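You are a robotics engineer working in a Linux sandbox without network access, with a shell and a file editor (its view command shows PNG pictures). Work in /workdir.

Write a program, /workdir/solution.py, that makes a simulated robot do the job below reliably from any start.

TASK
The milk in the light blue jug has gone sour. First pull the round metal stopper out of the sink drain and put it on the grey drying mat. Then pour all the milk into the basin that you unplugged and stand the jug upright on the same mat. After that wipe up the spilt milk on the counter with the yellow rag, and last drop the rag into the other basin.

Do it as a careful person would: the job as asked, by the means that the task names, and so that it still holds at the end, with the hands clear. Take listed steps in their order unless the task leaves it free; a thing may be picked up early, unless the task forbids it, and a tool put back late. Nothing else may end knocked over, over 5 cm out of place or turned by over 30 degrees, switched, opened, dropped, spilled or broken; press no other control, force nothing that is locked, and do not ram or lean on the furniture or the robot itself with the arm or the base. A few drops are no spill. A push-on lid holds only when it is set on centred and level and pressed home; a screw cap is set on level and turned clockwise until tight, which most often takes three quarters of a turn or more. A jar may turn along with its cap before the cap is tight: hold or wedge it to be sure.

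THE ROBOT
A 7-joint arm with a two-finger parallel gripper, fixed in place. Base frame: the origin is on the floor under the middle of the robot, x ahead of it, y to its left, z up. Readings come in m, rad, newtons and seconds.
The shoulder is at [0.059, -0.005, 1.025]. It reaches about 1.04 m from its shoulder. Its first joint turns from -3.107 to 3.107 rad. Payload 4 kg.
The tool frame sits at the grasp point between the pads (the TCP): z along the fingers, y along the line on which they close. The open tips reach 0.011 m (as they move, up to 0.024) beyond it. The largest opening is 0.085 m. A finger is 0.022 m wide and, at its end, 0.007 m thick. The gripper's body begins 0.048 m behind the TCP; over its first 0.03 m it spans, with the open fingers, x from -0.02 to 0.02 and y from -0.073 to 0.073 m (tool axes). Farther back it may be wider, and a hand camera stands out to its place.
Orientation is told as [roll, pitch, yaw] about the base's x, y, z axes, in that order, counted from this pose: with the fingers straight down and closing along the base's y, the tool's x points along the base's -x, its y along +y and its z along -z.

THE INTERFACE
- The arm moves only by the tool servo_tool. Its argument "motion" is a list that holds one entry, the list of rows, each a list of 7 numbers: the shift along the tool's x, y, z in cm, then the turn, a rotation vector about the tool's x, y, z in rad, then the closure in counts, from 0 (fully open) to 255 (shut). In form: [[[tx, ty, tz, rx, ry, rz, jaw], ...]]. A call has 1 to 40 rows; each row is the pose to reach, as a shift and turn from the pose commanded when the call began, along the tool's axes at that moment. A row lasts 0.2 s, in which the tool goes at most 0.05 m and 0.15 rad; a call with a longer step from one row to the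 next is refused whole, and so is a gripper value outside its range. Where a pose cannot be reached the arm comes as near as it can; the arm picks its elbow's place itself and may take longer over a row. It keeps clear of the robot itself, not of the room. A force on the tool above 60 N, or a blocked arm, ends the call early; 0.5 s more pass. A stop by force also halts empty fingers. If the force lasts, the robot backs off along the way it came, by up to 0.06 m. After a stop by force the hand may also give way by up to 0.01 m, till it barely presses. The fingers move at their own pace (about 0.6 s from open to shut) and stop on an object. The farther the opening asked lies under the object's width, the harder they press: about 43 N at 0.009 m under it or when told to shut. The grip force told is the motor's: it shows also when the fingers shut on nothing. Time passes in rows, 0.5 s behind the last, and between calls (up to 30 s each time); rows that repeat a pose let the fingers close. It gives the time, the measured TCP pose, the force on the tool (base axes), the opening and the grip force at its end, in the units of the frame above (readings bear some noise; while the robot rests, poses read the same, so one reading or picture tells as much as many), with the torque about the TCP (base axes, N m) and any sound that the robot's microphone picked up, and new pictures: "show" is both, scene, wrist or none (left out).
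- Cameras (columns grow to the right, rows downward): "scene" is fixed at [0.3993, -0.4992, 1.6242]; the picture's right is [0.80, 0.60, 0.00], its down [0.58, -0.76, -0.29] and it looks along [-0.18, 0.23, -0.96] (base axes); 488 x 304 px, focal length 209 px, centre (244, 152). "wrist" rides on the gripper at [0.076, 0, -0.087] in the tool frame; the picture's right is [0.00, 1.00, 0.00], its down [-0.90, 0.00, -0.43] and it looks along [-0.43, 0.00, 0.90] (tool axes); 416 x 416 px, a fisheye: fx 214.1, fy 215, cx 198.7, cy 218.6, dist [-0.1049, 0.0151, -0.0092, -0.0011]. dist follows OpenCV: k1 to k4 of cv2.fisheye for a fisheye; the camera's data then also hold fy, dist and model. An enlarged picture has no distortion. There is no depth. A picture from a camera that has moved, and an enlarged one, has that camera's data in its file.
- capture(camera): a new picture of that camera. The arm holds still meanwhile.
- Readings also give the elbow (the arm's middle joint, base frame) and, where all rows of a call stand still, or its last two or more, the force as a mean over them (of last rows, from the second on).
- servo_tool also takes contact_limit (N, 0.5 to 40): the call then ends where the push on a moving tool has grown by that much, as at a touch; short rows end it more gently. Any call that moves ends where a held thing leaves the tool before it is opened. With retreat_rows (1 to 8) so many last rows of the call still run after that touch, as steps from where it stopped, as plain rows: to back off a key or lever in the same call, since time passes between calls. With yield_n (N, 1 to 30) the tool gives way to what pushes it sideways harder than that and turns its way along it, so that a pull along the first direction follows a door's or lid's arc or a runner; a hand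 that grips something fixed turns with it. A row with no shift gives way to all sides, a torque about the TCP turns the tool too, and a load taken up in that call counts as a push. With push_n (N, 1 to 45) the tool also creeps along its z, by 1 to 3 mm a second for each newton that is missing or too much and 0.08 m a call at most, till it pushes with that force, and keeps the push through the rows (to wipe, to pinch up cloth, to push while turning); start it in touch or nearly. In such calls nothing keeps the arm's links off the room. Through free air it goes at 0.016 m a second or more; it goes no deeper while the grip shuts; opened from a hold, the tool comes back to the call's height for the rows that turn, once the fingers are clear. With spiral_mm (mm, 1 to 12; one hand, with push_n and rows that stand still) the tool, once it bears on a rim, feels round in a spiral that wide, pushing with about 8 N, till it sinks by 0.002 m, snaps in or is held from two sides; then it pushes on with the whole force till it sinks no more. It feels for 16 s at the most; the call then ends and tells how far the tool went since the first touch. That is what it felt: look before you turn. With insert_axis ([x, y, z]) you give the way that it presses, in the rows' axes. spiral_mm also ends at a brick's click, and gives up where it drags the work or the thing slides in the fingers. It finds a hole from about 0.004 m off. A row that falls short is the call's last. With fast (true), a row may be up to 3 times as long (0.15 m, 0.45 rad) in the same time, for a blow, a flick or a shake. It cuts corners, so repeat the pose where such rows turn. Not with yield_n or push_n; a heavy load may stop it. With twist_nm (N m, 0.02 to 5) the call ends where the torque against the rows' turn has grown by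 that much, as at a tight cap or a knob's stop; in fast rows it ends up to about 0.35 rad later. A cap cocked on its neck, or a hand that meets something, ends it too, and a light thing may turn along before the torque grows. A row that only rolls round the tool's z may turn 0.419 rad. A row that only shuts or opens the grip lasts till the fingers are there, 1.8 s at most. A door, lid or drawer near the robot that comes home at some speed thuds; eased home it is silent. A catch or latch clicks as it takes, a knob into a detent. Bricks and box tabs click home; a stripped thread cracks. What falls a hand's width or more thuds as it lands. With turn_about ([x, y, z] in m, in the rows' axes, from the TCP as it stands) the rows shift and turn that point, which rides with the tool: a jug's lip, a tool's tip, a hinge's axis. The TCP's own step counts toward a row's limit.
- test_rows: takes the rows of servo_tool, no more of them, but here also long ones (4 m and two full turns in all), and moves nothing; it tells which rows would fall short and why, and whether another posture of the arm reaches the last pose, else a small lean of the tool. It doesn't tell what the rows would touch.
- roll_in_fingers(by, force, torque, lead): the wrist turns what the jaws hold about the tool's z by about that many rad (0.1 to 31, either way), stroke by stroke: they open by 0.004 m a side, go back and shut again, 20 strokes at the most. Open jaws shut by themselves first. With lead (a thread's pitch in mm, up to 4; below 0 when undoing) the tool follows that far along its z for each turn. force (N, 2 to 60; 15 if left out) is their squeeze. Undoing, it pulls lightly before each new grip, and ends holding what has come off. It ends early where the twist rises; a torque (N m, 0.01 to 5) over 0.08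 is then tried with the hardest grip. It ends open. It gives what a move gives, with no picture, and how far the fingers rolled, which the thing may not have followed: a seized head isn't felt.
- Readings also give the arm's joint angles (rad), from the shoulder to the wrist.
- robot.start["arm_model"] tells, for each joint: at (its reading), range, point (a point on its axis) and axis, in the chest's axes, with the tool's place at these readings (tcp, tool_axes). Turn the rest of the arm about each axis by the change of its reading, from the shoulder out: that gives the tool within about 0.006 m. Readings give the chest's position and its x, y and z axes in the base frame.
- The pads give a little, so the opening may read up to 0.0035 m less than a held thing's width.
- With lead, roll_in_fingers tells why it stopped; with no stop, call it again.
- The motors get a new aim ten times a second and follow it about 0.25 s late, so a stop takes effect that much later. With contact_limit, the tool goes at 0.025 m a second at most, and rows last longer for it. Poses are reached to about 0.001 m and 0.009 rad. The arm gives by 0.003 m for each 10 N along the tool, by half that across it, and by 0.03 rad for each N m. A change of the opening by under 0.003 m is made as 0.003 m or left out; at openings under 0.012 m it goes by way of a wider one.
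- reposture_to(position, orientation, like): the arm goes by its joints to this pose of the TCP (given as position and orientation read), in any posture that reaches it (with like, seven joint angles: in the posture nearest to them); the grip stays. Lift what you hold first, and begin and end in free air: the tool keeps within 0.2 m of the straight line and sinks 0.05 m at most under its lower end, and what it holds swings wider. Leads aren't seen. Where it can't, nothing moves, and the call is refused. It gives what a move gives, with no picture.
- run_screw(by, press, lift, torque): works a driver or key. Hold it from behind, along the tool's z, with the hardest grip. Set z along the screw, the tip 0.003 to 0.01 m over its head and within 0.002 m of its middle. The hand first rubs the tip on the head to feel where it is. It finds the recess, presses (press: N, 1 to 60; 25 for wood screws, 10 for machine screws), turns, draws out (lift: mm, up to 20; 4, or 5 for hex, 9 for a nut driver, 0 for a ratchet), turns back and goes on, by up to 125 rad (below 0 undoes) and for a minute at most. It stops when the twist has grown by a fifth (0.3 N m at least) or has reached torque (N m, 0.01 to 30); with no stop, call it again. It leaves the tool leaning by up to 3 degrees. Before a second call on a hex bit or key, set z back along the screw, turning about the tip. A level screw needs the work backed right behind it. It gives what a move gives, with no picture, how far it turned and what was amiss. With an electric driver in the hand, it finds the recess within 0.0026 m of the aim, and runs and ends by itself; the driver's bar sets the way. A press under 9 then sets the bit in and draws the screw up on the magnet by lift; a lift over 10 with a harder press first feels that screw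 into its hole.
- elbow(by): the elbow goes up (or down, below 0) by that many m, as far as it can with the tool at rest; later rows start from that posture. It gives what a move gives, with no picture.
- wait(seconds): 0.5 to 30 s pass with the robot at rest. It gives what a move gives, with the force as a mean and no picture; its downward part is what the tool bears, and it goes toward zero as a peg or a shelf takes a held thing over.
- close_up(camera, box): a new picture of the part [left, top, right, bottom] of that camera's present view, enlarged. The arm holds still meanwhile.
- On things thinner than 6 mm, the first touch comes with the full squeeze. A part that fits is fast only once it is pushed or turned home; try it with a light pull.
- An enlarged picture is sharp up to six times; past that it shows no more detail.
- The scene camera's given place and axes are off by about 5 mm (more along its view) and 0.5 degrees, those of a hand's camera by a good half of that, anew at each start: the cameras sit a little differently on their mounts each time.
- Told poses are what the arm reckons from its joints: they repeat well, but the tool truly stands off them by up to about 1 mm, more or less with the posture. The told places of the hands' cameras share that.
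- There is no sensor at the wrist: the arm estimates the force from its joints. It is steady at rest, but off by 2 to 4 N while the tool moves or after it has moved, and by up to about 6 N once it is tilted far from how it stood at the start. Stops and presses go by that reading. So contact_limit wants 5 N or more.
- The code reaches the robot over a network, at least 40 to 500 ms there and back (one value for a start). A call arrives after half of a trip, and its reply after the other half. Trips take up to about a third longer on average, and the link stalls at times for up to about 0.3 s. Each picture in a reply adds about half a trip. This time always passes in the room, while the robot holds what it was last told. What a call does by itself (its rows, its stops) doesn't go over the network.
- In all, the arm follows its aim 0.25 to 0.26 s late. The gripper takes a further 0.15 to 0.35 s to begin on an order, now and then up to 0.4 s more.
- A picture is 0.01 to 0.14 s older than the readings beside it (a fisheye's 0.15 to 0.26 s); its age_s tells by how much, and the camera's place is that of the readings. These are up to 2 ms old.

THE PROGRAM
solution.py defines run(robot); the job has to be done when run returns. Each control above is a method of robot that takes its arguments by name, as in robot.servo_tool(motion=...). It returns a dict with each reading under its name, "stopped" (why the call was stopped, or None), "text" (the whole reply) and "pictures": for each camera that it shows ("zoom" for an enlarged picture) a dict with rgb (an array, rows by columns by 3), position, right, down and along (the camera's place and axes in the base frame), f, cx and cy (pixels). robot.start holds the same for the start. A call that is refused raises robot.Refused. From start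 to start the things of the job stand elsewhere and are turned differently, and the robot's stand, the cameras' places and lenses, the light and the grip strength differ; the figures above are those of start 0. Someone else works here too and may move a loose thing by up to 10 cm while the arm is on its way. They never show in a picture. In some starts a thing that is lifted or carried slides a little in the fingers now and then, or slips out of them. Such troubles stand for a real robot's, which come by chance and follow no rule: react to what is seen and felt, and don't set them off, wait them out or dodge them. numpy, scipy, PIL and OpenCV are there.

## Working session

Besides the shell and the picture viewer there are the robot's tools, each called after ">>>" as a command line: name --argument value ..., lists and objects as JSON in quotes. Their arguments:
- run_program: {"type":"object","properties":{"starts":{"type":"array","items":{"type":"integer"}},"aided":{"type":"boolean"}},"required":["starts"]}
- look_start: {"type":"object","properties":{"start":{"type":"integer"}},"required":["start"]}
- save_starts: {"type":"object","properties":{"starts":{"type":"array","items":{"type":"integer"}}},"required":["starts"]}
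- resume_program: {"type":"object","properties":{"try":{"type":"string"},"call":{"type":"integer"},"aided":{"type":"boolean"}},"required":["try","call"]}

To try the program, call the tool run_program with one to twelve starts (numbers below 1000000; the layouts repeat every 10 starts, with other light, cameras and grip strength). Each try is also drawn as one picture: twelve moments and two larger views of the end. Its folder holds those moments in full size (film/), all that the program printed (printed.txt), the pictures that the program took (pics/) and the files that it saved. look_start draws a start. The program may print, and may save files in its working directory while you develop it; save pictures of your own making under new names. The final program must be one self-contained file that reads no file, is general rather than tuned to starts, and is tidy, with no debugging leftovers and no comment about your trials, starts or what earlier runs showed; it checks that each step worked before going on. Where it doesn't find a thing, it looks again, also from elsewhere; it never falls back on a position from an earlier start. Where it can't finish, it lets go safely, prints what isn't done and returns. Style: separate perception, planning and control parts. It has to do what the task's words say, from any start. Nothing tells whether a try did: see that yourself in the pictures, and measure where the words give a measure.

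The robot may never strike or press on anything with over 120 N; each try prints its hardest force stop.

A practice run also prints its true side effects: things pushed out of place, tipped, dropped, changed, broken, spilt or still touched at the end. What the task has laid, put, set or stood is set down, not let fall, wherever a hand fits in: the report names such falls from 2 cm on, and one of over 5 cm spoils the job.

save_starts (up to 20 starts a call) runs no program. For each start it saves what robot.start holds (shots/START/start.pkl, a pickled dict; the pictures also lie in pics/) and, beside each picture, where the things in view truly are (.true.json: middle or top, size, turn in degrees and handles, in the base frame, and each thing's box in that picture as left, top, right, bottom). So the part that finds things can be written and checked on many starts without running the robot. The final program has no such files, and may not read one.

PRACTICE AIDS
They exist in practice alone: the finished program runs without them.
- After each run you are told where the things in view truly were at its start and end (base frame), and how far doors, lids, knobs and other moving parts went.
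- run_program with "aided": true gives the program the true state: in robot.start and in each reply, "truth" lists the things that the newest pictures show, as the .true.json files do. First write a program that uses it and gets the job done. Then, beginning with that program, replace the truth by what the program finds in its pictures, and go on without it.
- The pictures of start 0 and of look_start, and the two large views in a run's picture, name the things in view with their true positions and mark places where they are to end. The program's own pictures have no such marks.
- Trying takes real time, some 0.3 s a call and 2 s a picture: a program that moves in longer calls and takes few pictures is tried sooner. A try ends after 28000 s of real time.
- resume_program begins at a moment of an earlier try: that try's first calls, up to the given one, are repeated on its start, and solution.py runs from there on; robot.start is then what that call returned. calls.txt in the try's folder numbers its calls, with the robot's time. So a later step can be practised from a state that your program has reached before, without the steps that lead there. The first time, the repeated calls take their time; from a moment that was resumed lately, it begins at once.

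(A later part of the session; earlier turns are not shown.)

>>> run_program --starts '[30,31,32,33,34,35,36,37,38,39]' --aided true

```text
start 30: the program ran to its end; ended at 121 s after 62 calls; force stops 0; side effects: orange rag was laid on the spill, not wiped over it; picture: runs/016_start30/film.png
truly, at the start (base frame, m): sink stopper middle [0.38, -0.493, 0.742], turned -45.0 degrees; drying mat middle [0.763, -0.092, 0.917], turned -46.0 degrees; milk jug middle [0.502, 0.153, 0.975], turned 9.0 degrees; washing-up sink middle [0.38, -0.493, 0.811], turned -45.0 degrees; yellow rag middle [0.176, -0.566, 0.915], its own corners [[0.098, -0.528, 0.884], [0.207, -0.639, 0.881], [0.253, -0.602, 0.896], [0.145, -0.49, 0.894]], 47% lying open; disposer sink middle [0.101, -0.772, 0.824], turned -45.0 degrees
truly, at the end (base frame, m): sink stopper middle [0.38, -0.493, 0.742], turned -45.0 degrees; drying mat middle [0.763, -0.092, 0.917], turned -46.0 degrees; milk jug middle [0.502, 0.153, 0.975], turned 9.0 degrees; washing-up sink middle [0.38, -0.493, 0.811], turned -45.0 degrees; yellow rag middle [0.086, -0.711, 0.746], its own corners [[0.123, -0.739, 0.708], [0.174, -0.72, 0.751], [0.084, -0.623, 0.748], [0.041, -0.671, 0.748]], 66% lying open; disposer sink middle [0.101, -0.772, 0.824], turned -45.0 degrees; loofah scrubber middle [0.259, -0.646, 0.938]; faucet spout middle [0.382, -0.784, 1.008], turned to 33.0 degrees (shut -45.0, open 45.0); faucet lever middle [0.395, -0.783, 1.063], turned to -0.0 degrees (shut 0.0, open 28.0); disposer plate middle [0.101, -0.772, 0.615], turned to 0.0 degrees (shut 0.0, open 360.0); faucet mixer middle [0.462, -0.801, 1.014], turned to 30.0 degrees (shut -40.0, open 40.0)
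truly, parts that move: faucet lever turns from 0 (shut) to 28 (open) degrees: -0 at the start, -0 to -0 on the way, -0 at the end; faucet spout turns from -45 (shut) to 45 (open) degrees: 33 at the start, 33 to 33 on the way, 33 at the end; range front right burner dial turns from 0 (shut) to 240 (open) degrees: 0 at the start, 0 to 0 on the way, 0 at the end; range back right burner dial turns from 0 (shut) to 240 (open) degrees: 0 at the start, 0 to 0 on the way, 0 at the end; faucet mixer turns from -40 (shut) to 40 (open) degrees: 30 at the start, 30 to 30 on the way, 30 at the end; disposer plate turns from 0 (shut) to 360 (open) degrees: 0 at the start, 0 to 0 on the way, 0 at the end; hand soap pump slides from 0 (shut) to 13 (open) mm: -0 at the start, -0 to -0 on the way, -0 at the end

start 31: the program ran to its end; ended at 134 s after 61 calls; force stops 0; side effects: orange rag was laid on the spill, not wiped over it; picture: runs/016_start31/film.png
truly, at the start (base frame, m): sink stopper middle [0.617, 0.12, 0.742], turned 0.0 degrees; drying mat middle [0.646, 0.615, 0.917], turned -1.0 degrees; milk jug middle [0.239, 0.554, 0.975], turned 0.0 degrees; washing-up sink middle [0.617, 0.12, 0.811], turned 0.0 degrees; yellow rag middle [0.524, -0.076, 0.915], its own corners [[0.443, -0.104, 0.884], [0.598, -0.106, 0.881], [0.604, -0.047, 0.896], [0.448, -0.044, 0.894]], 47% lying open; disposer sink middle [0.617, -0.275, 0.824], turned 0.0 degrees
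truly, at the end (base frame, m): sink stopper middle [0.617, 0.12, 0.742], turned 0.0 degrees; drying mat middle [0.646, 0.615, 0.917], turned -1.0 degrees; milk jug middle [0.239, 0.554, 0.975], turned 0.0 degrees; washing-up sink middle [0.617, 0.12, 0.811], turned 0.0 degrees; yellow rag middle [0.571, -0.231, 0.75], its own corners [[0.606, -0.238, 0.7], [0.617, -0.179, 0.751], [0.513, -0.185, 0.748], [0.51, -0.232, 0.748]], 52% lying open; disposer sink middle [0.617, -0.275, 0.824], turned 0.0 degrees; loofah scrubber middle [0.64, -0.074, 0.938]; faucet spout middle [0.824, -0.085, 1.008], turned to 33.0 degrees (shut -45.0, open 45.0); faucet lever middle [0.833, -0.075, 1.063], turned to -0.0 degrees (shut 0.0, open 28.0); disposer plate middle [0.617, -0.275, 0.615], turned to 0.0 degrees (shut 0.0, open 360.0); faucet mixer middle [0.893, -0.04, 1.014], turned to 30.0 degrees (shut -40.0, open 40.0)
truly, parts that move: faucet lever turns from 0 (shut) to 28 (open) degrees: -0 at the start, -0 to -0 on the way, -0 at the end; faucet spout turns from -45 (shut) to 45 (open) degrees: 33 at the start, 33 to 33 on the way, 33 at the end; faucet mixer turns from -40 (shut) to 40 (open) degrees: 30 at the start, 30 to 30 on the way, 30 at the end; disposer plate turns from 0 (shut) to 360 (open) degrees: 0 at the start, 0 to 0 on the way, 0 at the end; hand soap pump slides from 0 (shut) to 13 (open) mm: -0 at the start, -0 to -0 on the way, -0 at the end

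start 32: the program ran to its end; ended at 118 s after 62 calls; force stops 0; side effects: orange rag was laid on the spill, not wiped over it; picture: runs/016_start32/film.png
truly, at the start (base frame, m): sink stopper middle [0.451, -0.493, 0.742], turned -45.0 degrees; drying mat middle [0.867, -0.059, 0.917], turned -46.0 degrees; milk jug middle [0.549, 0.107, 0.975], turned -52.0 degrees; washing-up sink middle [0.451, -0.493, 0.811], turned -45.0 degrees; yellow rag middle [0.246, -0.566, 0.915], its own corners [[0.169, -0.528, 0.884], [0.278, -0.639, 0.881], [0.324, -0.602, 0.896], [0.215, -0.49, 0.894]], 47% lying open; disposer sink middle [0.171, -0.772, 0.824], turned -45.0 degrees
truly, at the end (base frame, m): sink stopper middle [0.451, -0.493, 0.742], turned -45.0 degrees; drying mat middle [0.867, -0.059, 0.917], turned -46.0 degrees; milk jug middle [0.549, 0.107, 0.975], turned -52.0 degrees; washing-up sink middle [0.451, -0.493, 0.811], turned -45.0 degrees; yellow rag middle [0.165, -0.709, 0.746], its own corners [[0.169, -0.75, 0.691], [0.253, -0.727, 0.75], [0.175, -0.62, 0.748], [0.148, -0.665, 0.748]], 69% lying open; disposer sink middle [0.171, -0.772, 0.824], turned -45.0 degrees; loofah scrubber middle [0.33, -0.646, 0.938]; faucet spout middle [0.453, -0.784, 1.008], turned to 33.0 degrees (shut -45.0, open 45.0); faucet lever middle [0.466, -0.783, 1.063], turned to -0.0 degrees (shut 0.0, open 28.0); disposer plate middle [0.171, -0.772, 0.615], turned to 0.0 degrees (shut 0.0, open 360.0); faucet mixer middle [0.533, -0.801, 1.014], turned to 30.0 degrees (shut -40.0, open 40.0)
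truly, parts that move: range front right burner dial turns from 0 (shut) to 240 (open) degrees: 0 at the start, 0 to 0 on the way, 0 at the end; faucet spout turns from -45 (shut) to 45 (open) degrees: 33 at the start, 33 to 33 on the way, 33 at the end; faucet lever turns from 0 (shut) to 28 (open) degrees: -0 at the start, -0 to -0 on the way, -0 at the end; faucet mixer turns from -40 (shut) to 40 (open) degrees: 30 at the start, 30 to 30 on the way, 30 at the end; disposer plate turns from 0 (shut) to 360 (open) degrees: 0 at the start, 0 to 0 on the way, 0 at the end; hand soap pump slides from 0 (shut) to 13 (open) mm: -0 at the start, -0 to -0 on the way, -0 at the end

start 33: the program ran to its end; ended at 126 s after 61 calls; force stops 0; side effects: orange rag was laid on the spill, not wiped over it; picture: runs/016_start33/film.png
truly, at the start (base frame, m): sink stopper middle [0.717, 0.02, 0.742], turned 0.0 degrees; drying mat middle [0.705, 0.581, 0.917], turned -1.0 degrees; milk jug middle [0.312, 0.562, 0.975], turned 1.0 degrees; washing-up sink middle [0.717, 0.02, 0.811], turned 0.0 degrees; yellow rag middle [0.624, -0.176, 0.915], its own corners [[0.543, -0.204, 0.884], [0.698, -0.206, 0.881], [0.704, -0.147, 0.896], [0.548, -0.144, 0.894]], 47% lying open; disposer sink middle [0.717, -0.375, 0.824], turned 0.0 degrees
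truly, at the end (base frame, m): sink stopper middle [0.717, 0.02, 0.742], turned 0.0 degrees; drying mat middle [0.705, 0.581, 0.917], turned -1.0 degrees; washing-up sink middle [0.717, 0.02, 0.811], turned 0.0 degrees; yellow rag middle [0.673, -0.346, 0.742], its own corners [[0.702, -0.344, 0.685], [0.75, -0.304, 0.751], [0.621, -0.281, 0.748], [0.623, -0.328, 0.748]], 62% lying open; disposer sink middle [0.717, -0.375, 0.824], turned 0.0 degrees; loofah scrubber middle [0.74, -0.174, 0.938]; faucet spout middle [0.924, -0.185, 1.008], turned to 33.0 degrees (shut -45.0, open 45.0); faucet lever middle [0.933, -0.175, 1.063], turned to -0.0 degrees (shut 0.0, open 28.0); disposer plate middle [0.717, -0.375, 0.615], turned to 0.0 degrees (shut 0.0, open 360.0); faucet mixer middle [0.993, -0.14, 1.014], turned to 30.0 degrees (shut -40.0, open 40.0)
truly, parts that move: faucet spout turns from -45 (shut) to 45 (open) degrees: 33 at the start, 33 to 33 on the way, 33 at the end; faucet lever turns from 0 (shut) to 28 (open) degrees: -0 at the start, -0 to -0 on the way, -0 at the end; faucet mixer turns from -40 (shut) to 40 (open) degrees: 30 at the start, 30 to 30 on the way, 30 at the end; disposer plate turns from 0 (shut) to 360 (open) degrees: 0 at the start, 0 to 0 on the way, 0 at the end; hand soap pump slides from 0 (shut) to 13 (open) mm: -0 at the start, -0 to -0 on the way, -0 at the end

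start 34: the program ran to its end; ended at 150 s after 62 calls; force stops 0; side effects: orange rag was laid on the spill, not wiped over it; picture: runs/016_start34/film.png
truly, at the start (base frame, m): sink stopper middle [0.451, -0.422, 0.742], turned -45.0 degrees; drying mat middle [0.858, -0.129, 0.917], turned -46.0 degrees; milk jug middle [0.52, 0.197, 0.975], turned 170.0 degrees; washing-up sink middle [0.451, -0.422, 0.811], turned -45.0 degrees; yellow rag middle [0.246, -0.495, 0.915], its own corners [[0.169, -0.457, 0.884], [0.278, -0.569, 0.881], [0.324, -0.531, 0.896], [0.215, -0.419, 0.894]], 47% lying open; disposer sink middle [0.171, -0.701, 0.824], turned -45.0 degrees
truly, at the end (base frame, m): sink stopper middle [0.451, -0.422, 0.742], turned -45.0 degrees; drying mat middle [0.858, -0.129, 0.917], turned -46.0 degrees; milk jug middle [0.52, 0.197, 0.975], turned 170.0 degrees; washing-up sink middle [0.451, -0.422, 0.811], turned -45.0 degrees; yellow rag middle [0.156, -0.642, 0.748], its own corners [[0.175, -0.677, 0.691], [0.234, -0.634, 0.75], [0.166, -0.558, 0.748], [0.129, -0.601, 0.748]], 61% lying open; disposer sink middle [0.171, -0.701, 0.824], turned -45.0 degrees; loofah scrubber middle [0.33, -0.575, 0.938]; faucet spout middle [0.453, -0.713, 1.008], turned to 33.0 degrees (shut -45.0, open 45.0); faucet lever middle [0.465, -0.712, 1.063], turned to -0.0 degrees (shut 0.0, open 28.0); disposer plate middle [0.171, -0.701, 0.615], turned to 0.0 degrees (shut 0.0, open 360.0); faucet mixer middle [0.533, -0.73, 1.014], turned to 30.0 degrees (shut -40.0, open 40.0)
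truly, parts that move: faucet lever turns from 0 (shut) to 28 (open) degrees: -0 at the start, -0 to -0 on the way, -0 at the end; faucet spout turns from -45 (shut) to 45 (open) degrees: 33 at the start, 33 to 33 on the way, 33 at the end; faucet mixer turns from -40 (shut) to 40 (open) degrees: 30 at the start, 30 to 30 on the way, 30 at the end; disposer plate turns from 0 (shut) to 360 (open) degrees: 0 at the start, 0 to 0 on the way, 0 at the end

start 35: the program ran to its end; ended at 127 s after 61 calls; force stops 0; side effects: orange rag was laid on the spill, not wiped over it; picture: runs/016_start35/film.png
truly, at the start (base frame, m): sink stopper middle [0.617, 0.22, 0.742], turned 0.0 degrees; drying mat middle [0.699, 0.715, 0.917], turned -1.0 degrees; milk jug middle [0.224, 0.686, 0.975], turned -141.0 degrees; washing-up sink middle [0.617, 0.22, 0.811], turned 0.0 degrees; yellow rag middle [0.524, 0.024, 0.915], its own corners [[0.443, -0.004, 0.884], [0.598, -0.006, 0.881], [0.604, 0.053, 0.896], [0.448, 0.056, 0.894]], 47% lying open; disposer sink middle [0.617, -0.175, 0.824], turned 0.0 degrees; loofah scrubber middle [0.64, 0.026, 0.938]; faucet lever middle [0.833, 0.025, 1.063], turned to -0.0 degrees (shut 0.0, open 28.0)
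truly, at the end (base frame, m): sink stopper middle [0.617, 0.22, 0.742], turned 0.0 degrees; drying mat middle [0.699, 0.715, 0.917], turned -1.0 degrees; milk jug middle [0.224, 0.686, 0.975], turned -141.0 degrees; washing-up sink middle [0.617, 0.22, 0.811], turned 0.0 degrees; yellow rag middle [0.559, -0.137, 0.758], its own corners [[0.521, -0.067, 0.748], [0.526, -0.181, 0.751], [0.601, -0.16, 0.709], [0.622, -0.107, 0.748]], 50% lying open; disposer sink middle [0.617, -0.175, 0.824], turned 0.0 degrees; loofah scrubber middle [0.64, 0.026, 0.938]; faucet spout middle [0.824, 0.015, 1.008], turned to 33.0 degrees (shut -45.0, open 45.0); faucet lever middle [0.833, 0.025, 1.063], turned to -0.0 degrees (shut 0.0, open 28.0); disposer plate middle [0.617, -0.175, 0.615], turned to 0.0 degrees (shut 0.0, open 360.0); faucet mixer middle [0.893, 0.06, 1.014], turned to 30.0 degrees (shut -40.0, open 40.0)
truly, parts that move: faucet lever turns from 0 (shut) to 28 (open) degrees: -0 at the start, -0 to -0 on the way, -0 at the end; faucet spout turns from -45 (shut) to 45 (open) degrees: 33 at the start, 33 to 33 on the way, 33 at the end; faucet mixer turns from -40 (shut) to 40 (open) degrees: 30 at the start, 30 to 30 on the way, 30 at the end; hand soap pump slides from 0 (shut) to 13 (open) mm: -0 at the start, -0 to -0 on the way, -0 at the end; disposer plate turns from 0 (shut) to 360 (open) degrees: 0 at the start, 0 to 0 on the way, 0 at the end

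start 36: the program ran to its end; ended at 133 s after 62 calls; force stops 0; side effects: orange rag was laid on the spill, not wiped over it; picture: runs/016_start36/film.png
truly, at the start (base frame, m): sink stopper middle [0.38, -0.422, 0.742], turned -45.0 degrees; drying mat middle [0.762, -0.104, 0.917], turned -46.0 degrees; milk jug middle [0.405, 0.192, 0.975], turned 47.0 degrees; washing-up sink middle [0.38, -0.422, 0.811], turned -45.0 degrees; yellow rag middle [0.176, -0.495, 0.915], its own corners [[0.098, -0.457, 0.884], [0.207, -0.569, 0.881], [0.253, -0.531, 0.896], [0.145, -0.419, 0.894]], 47% lying open; disposer sink middle [0.101, -0.701, 0.824], turned -45.0 degrees
truly, at the end (base frame, m): sink stopper middle [0.38, -0.422, 0.742], turned -45.0 degrees; drying mat middle [0.762, -0.104, 0.917], turned -46.0 degrees; milk jug middle [0.405, 0.192, 0.975], turned 47.0 degrees; washing-up sink middle [0.38, -0.422, 0.811], turned -45.0 degrees; yellow rag middle [0.098, -0.633, 0.752], its own corners [[0.113, -0.676, 0.701], [0.165, -0.63, 0.749], [0.067, -0.578, 0.749], [0.043, -0.644, 0.75]], 48% lying open; disposer sink middle [0.101, -0.701, 0.824], turned -45.0 degrees; loofah scrubber middle [0.259, -0.576, 0.938]; faucet spout middle [0.382, -0.713, 1.008], turned to 33.0 degrees (shut -45.0, open 45.0); faucet lever middle [0.395, -0.712, 1.063], turned to -0.0 degrees (shut 0.0, open 28.0); faucet mixer middle [0.462, -0.73, 1.014], turned to 30.0 degrees (shut -40.0, open 40.0); disposer plate middle [0.101, -0.701, 0.615], turned to 0.0 degrees (shut 0.0, open 360.0)
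truly, parts that move: faucet lever turns from 0 (shut) to 28 (open) degrees: -0 at the start, -0 to -0 on the way, -0 at the end; faucet spout turns from -45 (shut) to 45 (open) degrees: 33 at the start, 33 to 33 on the way, 33 at the end; faucet mixer turns from -40 (shut) to 40 (open) degrees: 30 at the start, 30 to 30 on the way, 30 at the end; range front right burner dial turns from 0 (shut) to 240 (open) degrees: 0 at the start, 0 to 0 on the way, 0 at the end; disposer plate turns from 0 (shut) to 360 (open) degrees: 0 at the start, 0 to 0 on the way, 0 at the end

start 37: the program ran to its end; ended at 115 s after 61 calls; force stops 0; side effects: orange rag was laid on the spill, not wiped over it; picture: runs/016_start37/film.png
truly, at the start (base frame, m): sink stopper middle [0.617, -0.08, 0.742], turned 0.0 degrees; drying mat middle [0.605, 0.498, 0.917], turned -1.0 degrees; milk jug middle [0.225, 0.475, 0.975], turned -71.0 degrees; washing-up sink middle [0.617, -0.08, 0.811], turned 0.0 degrees; yellow rag middle [0.524, -0.276, 0.915], its own corners [[0.443, -0.304, 0.884], [0.598, -0.306, 0.881], [0.604, -0.247, 0.896], [0.448, -0.244, 0.894]], 47% lying open; disposer sink middle [0.617, -0.475, 0.824], turned 0.0 degrees
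truly, at the end (base frame, m): sink stopper middle [0.617, -0.08, 0.742], turned 0.0 degrees; drying mat middle [0.605, 0.498, 0.917], turned -1.0 degrees; milk jug middle [0.225, 0.475, 0.975], turned -71.0 degrees; washing-up sink middle [0.617, -0.08, 0.811], turned 0.0 degrees; yellow rag middle [0.557, -0.44, 0.751], its own corners [[0.602, -0.46, 0.703], [0.601, -0.379, 0.75], [0.511, -0.366, 0.748], [0.501, -0.439, 0.748]], 61% lying open; disposer sink middle [0.617, -0.475, 0.824], turned 0.0 degrees; loofah scrubber middle [0.64, -0.274, 0.938]; faucet spout middle [0.824, -0.285, 1.008], turned to 33.0 degrees (shut -45.0, open 45.0); faucet lever middle [0.833, -0.275, 1.063], turned to -0.0 degrees (shut 0.0, open 28.0); faucet mixer middle [0.893, -0.24, 1.014], turned to 30.0 degrees (shut -40.0, open 40.0)
truly, parts that move: faucet lever turns from 0 (shut) to 28 (open) degrees: -0 at the start, -0 to -0 on the way, -0 at the end; faucet spout turns from -45 (shut) to 45 (open) degrees: 33 at the start, 33 to 33 on the way, 33 at the end; faucet mixer turns from -40 (shut) to 40 (open) degrees: 30 at the start, 30 to 30 on the way, 30 at the end; disposer plate turns from 0 (shut) to 360 (open) degrees: 0 at the start, 0 to 0 on the way, 0 at the end; hand soap pump slides from 0 (shut) to 13 (open) mm: -0 at the start, -0 to -0 on the way, -0 at the end

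start 38: the program ran to its end; ended at 118 s after 61 calls; force stops 0; side effects: orange rag was laid on the spill, not wiped over it; picture: runs/016_start38/film.png
truly, at the start (base frame, m): sink stopper middle [0.617, 0.12, 0.742], turned 0.0 degrees; drying mat middle [0.605, 0.663, 0.917], turned -1.0 degrees; milk jug middle [0.276, 0.624, 0.975], turned 112.0 degrees; washing-up sink middle [0.617, 0.12, 0.811], turned 0.0 degrees; yellow rag middle [0.524, -0.076, 0.915], its own corners [[0.443, -0.104, 0.884], [0.598, -0.106, 0.881], [0.604, -0.047, 0.896], [0.448, -0.044, 0.894]], 47% lying open; disposer sink middle [0.617, -0.275, 0.824], turned 0.0 degrees
truly, at the end (base frame, m): sink stopper middle [0.617, 0.12, 0.742], turned 0.0 degrees; drying mat middle [0.605, 0.663, 0.917], turned -1.0 degrees; milk jug middle [0.276, 0.624, 0.975], turned 112.0 degrees; washing-up sink middle [0.617, 0.12, 0.811], turned 0.0 degrees; yellow rag middle [0.575, -0.246, 0.751], its own corners [[0.578, -0.272, 0.708], [0.622, -0.183, 0.749], [0.518, -0.191, 0.754], [0.513, -0.261, 0.748]], 51% lying open; disposer sink middle [0.617, -0.275, 0.824], turned 0.0 degrees; loofah scrubber middle [0.64, -0.074, 0.938]; faucet spout middle [0.824, -0.085, 1.008], turned to 33.0 degrees (shut -45.0, open 45.0); faucet lever middle [0.833, -0.075, 1.063], turned to -0.0 degrees (shut 0.0, open 28.0); disposer plate middle [0.617, -0.275, 0.615], turned to 0.0 degrees (shut 0.0, open 360.0)
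truly, parts that move: faucet lever turns from 0 (shut) to 28 (open) degrees: -0 at the start, -0 to -0 on the way, -0 at the end; faucet spout turns from -45 (shut) to 45 (open) degrees: 33 at the start, 33 to 33 on the way, 33 at the end; faucet mixer turns from -40 (shut) to 40 (open) degrees: 30 at the start, 30 to 30 on the way, 30 at the end; disposer plate turns from 0 (shut) to 360 (open) degrees: 0 at the start, 0 to 0 on the way, 0 at the end

start 39: the program ran to its end; ended at 117 s after 62 calls; force stops 0; side effects: orange rag was laid on the spill, not wiped over it; picture: runs/016_start39/film.png
truly, at the start (base frame, m): sink stopper middle [0.567, -0.13, 0.742], turned 0.0 degrees; drying mat middle [0.555, 0.436, 0.917], turned -1.0 degrees; milk jug middle [0.215, 0.422, 0.975], turned 90.0 degrees; washing-up sink middle [0.567, -0.13, 0.811], turned 0.0 degrees; yellow rag middle [0.474, -0.326, 0.915], its own corners [[0.393, -0.354, 0.884], [0.548, -0.356, 0.881], [0.554, -0.297, 0.896], [0.398, -0.294, 0.894]], 47% lying open; disposer sink middle [0.567, -0.525, 0.824], turned 0.0 degrees
truly, at the end (base frame, m): sink stopper middle [0.567, -0.13, 0.742], turned 0.0 degrees; drying mat middle [0.555, 0.436, 0.917], turned -1.0 degrees; milk jug middle [0.215, 0.422, 0.975], turned 90.0 degrees; washing-up sink middle [0.567, -0.13, 0.811], turned 0.0 degrees; yellow rag middle [0.524, -0.499, 0.744], its own corners [[0.553, -0.492, 0.682], [0.575, -0.444, 0.75], [0.482, -0.437, 0.748], [0.478, -0.482, 0.748]], 51% lying open; disposer sink middle [0.567, -0.525, 0.824], turned 0.0 degrees; loofah scrubber middle [0.59, -0.324, 0.938]; faucet spout middle [0.774, -0.335, 1.008], turned to 33.0 degrees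 (shut -45.0, open 45.0); faucet lever middle [0.783, -0.325, 1.063], turned to -0.0 degrees (shut 0.0, open 28.0); faucet mixer middle [0.843, -0.29, 1.014], turned to 30.0 degrees (shut -40.0, open 40.0); disposer plate middle [0.567, -0.525, 0.615], turned to 0.0 degrees (shut 0.0, open 360.0)
truly, parts that move: faucet lever turns from 0 (shut) to 28 (open) degrees: -0 at the start, -0 to -0 on the way, -0 at the end; faucet spout turns from -45 (shut) to 45 (open) degrees: 33 at the start, 33 to 33 on the way, 33 at the end; faucet mixer turns from -40 (shut) to 40 (open) degrees: 30 at the start, 30 to 30 on the way, 30 at the end; range front right burner dial turns from 0 (shut) to 240 (open) degrees: 0 at the start, 0 to 0 on the way, 0 at the end; disposer plate turns from 0 (shut) to 360 (open) degrees: 0 at the start, 0 to 0 on the way, 0 at the end
```

```bash
cd /workdir && ls src dev runs && wc -l src/* && cat dev/build.sh && cat src/a_head.py src/b_view.py src/c_room.py
```

```text
dev:
build.sh
c1.py
cal.pkl
ds.py
e1.py
e10.py
e2.py
e3.py
e4.py
e5.py
e6.py
e7.py
e8.py
e9.py
k1.py
k2.py
lg.sh
lib0.py
m1.py
m2.py
mont.py
pv.py
t1.py
t10.py
t11.py
t12.py
t2.py
t3.py
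t4.py
t5.py
t6.py
t7.py
t8.py
t9.py
trace.py
x1.py

runs:
002_start1
003_start1
004_start3
005_start7
006_start17
006_start4
006_start7
007_start4
007_start7
008_start1
009_start1
010_start18
010_start5
011_start4
011_start8
012_start20
012_start21
012_start22
012_start23
012_start25
012_start26
012_start27
012_start29
013_start26
014_start20
014_start21
015_start20
015_start21
016_start30
016_start31
016_start32
016_start33
016_start34
016_start35
016_start36
016_start37
016_start38
016_start39

src:
a_head.py
b_view.py
c_room.py
d_things.py
e_jug.py
f_plan.py
g_arm.py
h_job.py
   97 src/a_head.py
  154 src/b_view.py
  162 src/c_room.py
  104 src/d_things.py
  137 src/e_jug.py
  257 src/f_plan.py
   71 src/g_arm.py
  408 src/h_job.py
 1390 total
#!/bin/bash
cd /workdir; cat src/[a-z]_*.py > solution.py
for f in "$@"; do cat dev/$f.py >> solution.py; done
python -c "import ast,sys; ast.parse(open('/workdir/solution.py').read())" && wc -l solution.py
"""Unplug the sink, pour the sour milk away, wipe the counter and drop the rag in the other basin.

The file has three parts. Perception finds the things in wrist-camera pictures, planning turns
what was found into tool poses, and control moves the arm and checks every step.
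Lengths are in metres and angles in radians, in the robot's base frame.
"""
import contextlib
import itertools
import math
from collections import namedtuple
from math import radians

import cv2
import numpy as np
from scipy import ndimage, optimize, spatial
from scipy.spatial.transform import Rotation

UP = np.array([0.0, 0.0, 1.0])
FINGERS_DOWN = np.diag([-1.0, 1.0, -1.0])

# Shapes of the things that are handled.
DRAIN_RADIUS = 0.044
STOPPER_RADIUS = 0.0385
STOPPER_HEIGHT = 0.032
KNOB_WIDTH = 0.021
JUG_HEIGHT = 0.119
JUG_WALL = ((0.004, 0.040), (0.015, 0.0445), (0.03, 0.046), (0.05, 0.0445), (0.07, 0.0415),
            (0.085, 0.0405), (0.1, 0.0412), (0.11, 0.0423), (JUG_HEIGHT, 0.0436))  # height, radius
JUG_LIP = np.array([-0.058, 0.0, JUG_HEIGHT])  # jug frame: x towards the handle, origin under the axis
HANDLE_PATH = ((0.046, 0.096), (0.06, 0.096), (0.069, 0.093), (0.073, 0.085), (0.073, 0.042),
               (0.069, 0.031), (0.06, 0.026), (0.05, 0.025))  # x, z
HANDLE_BAR = np.array([0.073, 0.0, 0.064])
HANDLE_WIDTH = 0.011
MAT_THICKNESS = 0.004


class Pose(namedtuple('Pose', 'p R')):
    """A position and a rotation matrix."""

    def __matmul__(self, other):
        return Pose(self.p + self.R @ other.p, self.R @ other.R)

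    def inverse(self):
        return Pose(-self.R.T @ self.p, self.R.T)

    def apply(self, points):
        return np.asarray(points, float) @ self.R.T + self.p

    def shifted(self, by):
        return Pose(self.p + by, self.R)

    @property
    def yaw(self):
        return bearing(self.R[:, 0])

    @property
    def tilt(self):
        return math.acos(min(1.0, self.R[2, 2]))


class Setback(Exception):
    """Something did not go as planned."""


def turn(vector):
    return Rotation.from_rotvec(np.asarray(vector, float)).as_matrix()


def turn_vector(matrix):
    return Rotation.from_matrix(matrix).as_rotvec()


def heading(angle):
    return np.array([math.cos(angle), math.sin(angle), 0.0])


def bearing(vector):
    return math.atan2(vector[1], vector[0])


def wrap(angle):
    return (angle + math.pi) % (2 * math.pi) - math.pi


def at_height(point, z):
    return np.array([point[0], point[1], z])


def apart(a, b):
    """Horizontal distance."""
    return math.hypot(a[0] - b[0], a[1] - b[1])


def upright(point, yaw=0.0):
    return Pose(np.asarray(point, float), turn(UP * yaw))


# --------------------------------------------------------------------------------------------------
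# Perception
# --------------------------------------------------------------------------------------------------

class Camera:
    """A fisheye or pinhole camera at a known pose."""

    def __init__(self, picture):
        axes = np.array([picture[k] for k in ('right', 'down', 'along')], float).T
        self.pose = Pose(np.array(picture['position'], float), turn(turn_vector(axes)))
        self.focal = np.array([picture['f'], picture.get('fy', picture['f'])], float)
        self.centre = np.array([picture['cx'], picture['cy']], float) - 0.5
        self.dist = picture['dist'] if picture.get('model') == 'fisheye' else None
        self.shape = picture['rgb'].shape[:2]

    def _distort(self, angle):
        square = angle * angle
        k = self.dist
        return angle * (1 + square * (k[0] + square * (k[1] + square * (k[2] + square * k[3]))))

    def project(self, points):
        local = (np.asarray(points, float) - self.pose.p) @ self.pose.R
        off = np.hypot(local[..., 0], local[..., 1]) + 1e-9
        angle = np.minimum(np.arctan2(off, local[..., 2]), 1.35)
        radius = np.tan(angle) if self.dist is None else self._distort(angle)
        return self.centre + self.focal * local[..., :2] * (radius / off)[..., None]

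    def rays(self, pixels):
        flat = (np.asarray(pixels, float) - self.centre) / self.focal
        radius = np.hypot(flat[..., 0], flat[..., 1]) + 1e-9
        if self.dist is None:
            angle = np.arctan(radius)
        else:
            table = np.linspace(0, 1.35, 300)
            angle = np.interp(radius, self._distort(table), table)
        across = flat * (np.sin(angle) / radius)[..., None]
        return np.concatenate([across, np.cos(angle)[..., None]], -1) @ self.pose.R.T

    def on_plane(self, pixels, z):
        rays = self.rays(pixels)
        return self.pose.p + rays * ((z - self.pose.p[2]) / np.minimum(rays[..., 2:], -0.05))


def hand_parts(opening):
    """Convex pieces of the gripper, as points in the tool frame."""
    gap, reach = opening / 2, 0.014 * math.sqrt(max(0.0, 1 - opening / 0.086))
    tip, root = (gap + 0.004, 0.007 + reach), (gap + 0.007, -0.027 + reach)
    knee, knuckle, hinge = (gap + 0.02, -0.042 + reach), (0.054 + 0.25 * gap, -0.08), (0.012, -0.07)
    links = ((tip, root, 0.007), (root, knee, 0.01), (knee, knuckle, 0.01), (root, hinge, 0.012),
             ((0.0, -0.09), knuckle, 0.012))
    parts = [np.array([(x, y, z) for x in (-0.022, 0.034) for y in (-0.04, 0.04) for z in (-0.066, -0.08)])]
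    for side, (a, b, thick) in itertools.product((-1, 1), links):
        parts.append(np.array([(x, side * (y + dy), z + dz) for y, z in (a, b) for x in (-0.013, 0.014)
                               for dy in (-thick, thick) for dz in (-0.004, 0.004)]))
    return parts


class View(Camera):
    """A wrist picture, with the pixels that show the room rather than the hand or the lens rim."""

    def __init__(self, picture, tool, opening, white=(1.0, 1.0, 1.0)):
        super().__init__(picture)
        self.raw = picture['rgb'].astype(np.float32)
        rows, columns = np.indices(self.shape)
        off_axis = self.rays(np.dstack([columns, rows])) @ self.pose.R[:, 2]
        usable = (off_axis > math.cos(radians(58))).astype(np.uint8)
        for part in hand_parts(opening):
            hull = cv2.convexHull(self.project(tool.apply(part)).astype(np.int32))
            cv2.fillConvexPoly(usable, hull, 0)
        self.usable = usable.astype(np.float32)
        self.balance(white)

    def balance(self, white):
        self.rgb = self.raw / np.float32(white)

    def sample(self, image, points):
        """Values of an image of this view at a two-dimensional array of room points."""
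        pixels = self.project(points).astype(np.float32)
        return cv2.remap(image, pixels[..., 0], pixels[..., 1], cv2.INTER_LINEAR)

    def top_down(self, grid):
        """The picture as it lies on a grid, and the cells that it shows."""
        both = self.sample(np.dstack([self.rgb, self.usable]), grid.points)
        return both[..., :3], both[..., 3] > 0.99


class Grid:
    """Square cells on a level plane."""

    def __init__(self, centre, half, cell, yaw=0.0):
        self.cell = cell
        steps = np.arange(-round(half / cell), round(half / cell) + 1) * cell
        x, y = np.meshgrid(steps, steps, indexing='ij')
        self.points = upright(centre, yaw).apply(np.dstack([x, y, 0 * x]))

    def best(self, scores):
        return self.points[np.unravel_index(np.argmax(scores), scores.shape)]

    def distances(self, point):
        return np.linalg.norm((self.points - point)[..., :2], axis=-1)


def blur(image, sigma):
    return cv2.GaussianBlur(image.astype(np.float32), (0, 0), sigma)


def disc(radius):
    size = 2 * max(1, round(radius)) + 1
    return cv2.getStructuringElement(cv2.MORPH_ELLIPSE, (size, size))


def morph(mask, operation, radius):
    return cv2.morphologyEx(mask.astype(np.uint8), operation, disc(radius)) > 0


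def border(mask, near, far):
    """The band of pixels from near to far outside a mask."""
    distance = cv2.distanceTransform((~mask).astype(np.uint8), cv2.DIST_L2, 3)
    return (distance > near) & (distance <= far)


def blobs(mask, least=1):
    """Connected parts of a mask, the largest first."""
    count, labels, stats, _ = cv2.connectedComponentsWithStats(mask.astype(np.uint8))
    areas = stats[:, cv2.CC_STAT_AREA]
    return [labels == i for i in sorted(range(1, count), key=lambda i: -areas[i]) if areas[i] >= least]


def pixels_of(mask):
    return np.argwhere(mask)[:, ::-1].astype(float)


def brightness(rgb):
    return rgb.mean(-1) + 4.0


def tint(rgb, sigma=1.0):
    """Logarithms of red over green and of blue over green."""
    log = np.log(blur(rgb, sigma) + 6.0)
    return log[..., 0] - log[..., 1], log[..., 2] - log[..., 1]


def grain(rgb, sigma):
    """Local strength of fine texture."""
    log = np.log(brightness(rgb) + 6.0)
    return blur(np.abs(blur(log, 0.35 * sigma) - blur(log, sigma)), sigma)


def meeting_point(origins, directions):
    """The point nearest to some rays."""
    across = [np.eye(3) - np.outer(d, d) for d in directions]
    return np.linalg.lstsq(sum(across), sum(a @ o for a, o in zip(across, origins)), rcond=None)[0]


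def stone_pattern(view, grid):
    rgb, seen = view.top_down(grid)
    log = np.log(brightness(rgb))
    return blur(log, 0.8) - blur(log, 0.01 / grid.cell), seen


def between(a, b, z, cell):
    """A grid at a height under the middle of two views."""
    return Grid(at_height((a.pose.p + b.pose.p) / 2, z), 0.3, cell)


def rough_counter_height(views):
    """The height at which the stone's pattern lines up between neighbouring views."""
    def agreement(z):
        total = 0.0
        for a, b in zip(views, views[1:]):
            grid = between(a, b, z, 0.005)
            (first, seen_a), (second, seen_b) = stone_pattern(a, grid), stone_pattern(b, grid)
            match = blur(first * second, 5) / np.sqrt(blur(first ** 2, 5) * blur(second ** 2, 5) + 2e-6)
            total += np.sum(np.maximum(match - 0.5, 0)[seen_a & seen_b])
        return total

    top = min(view.pose.p[2] for view in views)
    return float(max(np.arange(top - 0.54, top - 0.24, 0.006), key=agreement))


def stoniest_place(views, counter):
    """The place under that view which has the most patterned stone near it."""
    def amount(view):
        pattern, seen = stone_pattern(view, Grid(at_height(view.pose.p, counter), 0.2, 0.004))
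        return np.median(np.abs(pattern[seen]))

    return at_height(max(views, key=amount).pose.p, counter)


def stone_matches(a, b, z, half=12, search=9):
    """Pairs of rays, in the axes of two cameras, that meet the same bit of the stone."""
    grid = between(a, b, z, 0.002)
    (first, seen_a), (second, seen_b) = stone_pattern(a, grid), stone_pattern(b, grid)
    size = half + search
    usable = ndimage.minimum_filter(seen_a, 2 * half + 1) & ndimage.minimum_filter(seen_b, 2 * size + 1)
    pairs = []
    for i, j in itertools.product(range(size, len(first) - size, 2 * half - 6), repeat=2):
        patch = first[i - half:i + half + 1, j - half:j + half + 1]
        if not usable[i, j] or patch.std() < 0.05:
            continue
        match = cv2.matchTemplate(second[i - size:i + size + 1, j - size:j + size + 1], patch, cv2.TM_CCOEFF_NORMED)
        u, v = np.unravel_index(np.argmax(match), match.shape)
        rival = np.max(match[np.hypot(*(np.indices(match.shape) - [[[u]], [[v]]])) > 4])
        if match[u, v] > max(0.6, rival + 0.2) and 0 < min(u, v) and max(u, v) < 2 * search:
            peak = [0.5 * (m[0] - m[2]) / (m[0] - 2 * m[1] + m[2] - 1e-9)
                    for m in (match[u - 1:u + 2, v], match[u, v - 1:v + 2])]
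            shift = grid.cell * np.array([u - search + peak[0], v - search + peak[1], 0])
            point = grid.points[i, j]
            pairs.append(((point - a.pose.p) @ a.pose.R, (point + shift - b.pose.p) @ b.pose.R))
    return pairs


def calibrate(views, counter):
    """How the camera really sits on its mount, and the counter's height, from matches on the stone."""
    matches = [(a, b, np.array(stone_matches(a, b, counter))) for a, b in itertools.combinations(views, 2)
               if apart(a.pose.p, b.pose.p) < 0.35]
    matches = [match for match in matches if len(match[2]) >= 4]
    spread = np.array([0.004] * 3 + [0.005] * 3 + [0.03])

    def misfit(x):
        def landing(view, rays):
            pose = view.pose @ Pose(x[:3], turn(x[3:6]))
            rays = rays @ pose.R.T
            return pose.p[:2] + rays[:, :2] * (counter + x[6] - pose.p[2]) / rays[:, 2:]

        gaps = [(landing(a, rays[:, 0]) - landing(b, rays[:, 1])).ravel() for a, b, rays in matches]
        return np.concatenate(gaps + [0.001 * x / spread])

    x = 0 * spread
    for scale in (0.004, 0.0008):
        x = optimize.least_squares(misfit, x, loss='cauchy', f_scale=scale, x_scale=spread).x
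    return Pose(x[:3], turn(x[3:6])), counter + x[6]


def circle_scores(view, grid, radius):
    """For each cell, how complete the edge of a level circle of this radius round it is."""
    rgb, seen = view.top_down(grid)
    log = blur(np.log(brightness(rgb) + 10), 1.0)
    slope = np.gradient(log, axis=0) + 1j * np.gradient(log, axis=1)
    direction = morph(seen, cv2.MORPH_ERODE, 3) * slope ** 2 / (np.abs(slope) ** 2 + 0.02 ** 2)
    steps = np.arange(-round(radius / grid.cell) - 3, round(radius / grid.cell) + 4)
    offset = steps[:, None] + 1j * steps[None, :]
    ring = np.exp(-(np.abs(offset) - radius / grid.cell) ** 2 / 1.5)
    kernel = ring / ring.sum() * np.exp(2j * np.angle(offset))
    return sum(cv2.filter2D(np.float32(part(direction)), -1, np.float32(part(kernel)),
                            borderType=cv2.BORDER_CONSTANT) for part in (np.real, np.imag))


Spot = namedtuple('Spot', 'view ray width shine white')
Drain = namedtuple('Drain', 'point roundness shine white')


def dark_spots(view):
    """Round dark spots in plain bright surroundings, with their angular width and the colour round them."""
    grey = blur(brightness(view.raw), 0.8)
    ground = cv2.morphologyEx(grey, cv2.MORPH_CLOSE, disc(24))
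    dark = ndimage.binary_fill_holes(morph(grey < 0.55 * ground, cv2.MORPH_CLOSE, 1))
    spots = []
    for blob in blobs(morph(dark, cv2.MORPH_OPEN, 4), 100):
        if blob.sum() > 2000 or view.usable[blob].min() < 1:
            continue
        ring = border(blob, 6, 11) & (view.usable > 0)
        pixels = pixels_of(blob)
        short, long = 4 * np.sqrt(np.linalg.eigvalsh(np.cov(pixels.T)))
        if ring.sum() < 100 or short < 0.5 * long or blob.sum() < 0.9 * math.pi * short * long / 4:
            continue
        colour = np.median(view.raw[ring], 0) + 1
        level = np.median(grey[ring])
        if np.percentile(grey[ring], 20) > 0.6 * level and colour.min() > 0.5 * colour.max() and level > 50:
            rays = view.rays(pixels)
            ray = rays.mean(0) / np.linalg.norm(rays.mean(0))
            width = 4 * math.sqrt(np.linalg.eigvalsh(np.cov(rays.T))[-1])
            spots.append(Spot(view, ray, width, np.percentile(grey[blob], 60) / level, colour / colour[1]))
    return spots


def find_drains(views, counter):
    """The two roundest dark spots of a drain's size that several views place below the counter."""
    spots = [spot for view in views for spot in dark_spots(view)]

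    def shows(spot, point):
        sight = point - spot.view.pose.p
        return np.linalg.norm(np.cross(sight, spot.ray)) < 0.02 and 0.065 < spot.width * np.linalg.norm(sight) < 0.135

    def meeting(group):
        return meeting_point([spot.view.pose.p for spot in group], [spot.ray for spot in group])

    found = []
    for pair in itertools.combinations(spots, 2):
        point = meeting(pair)
        group = [spot for spot in spots if shows(spot, point)]
        if 0.09 < counter - point[2] < 0.28 and len({id(spot.view) for spot in group}) > 1:
            grid = Grid(meeting(group), DRAIN_RADIUS + 0.016, 0.002)
            scores = [circle_scores(spot.view, grid, DRAIN_RADIUS).max() for spot in group]
            found.append(Drain(meeting(group), sum(sorted(scores)[-2:]) / 2,
                               np.median([spot.shine for spot in group]),
                               np.median([spot.white for spot in group], 0)))
    drains = []
    for drain in sorted(found, key=lambda drain: -drain.roundness):
        if drain.roundness > 0.6 and all(apart(drain.point, other.point) > 0.25 for other in drains):
            drains.append(drain)
    return drains[:2]


def find_stopper(view, guess, search):
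    """The stopper's middle near a guess, as a round edge with a round knob over it; or None."""
    half = search + STOPPER_RADIUS + 0.005
    grid = Grid(guess, half, 0.001)
    rim = circle_scores(view, grid, STOPPER_RADIUS)
    knob = circle_scores(view, Grid(guess + UP * STOPPER_HEIGHT / 2, half, 0.001), KNOB_WIDTH / 2)
    both = np.minimum(ndimage.maximum_filter(rim, 7), ndimage.maximum_filter(knob, 7))
    if both.max() < 0.42:
        return None
    return grid.best(np.where(both > 0.9 * both.max(), rim + knob, -1))
```

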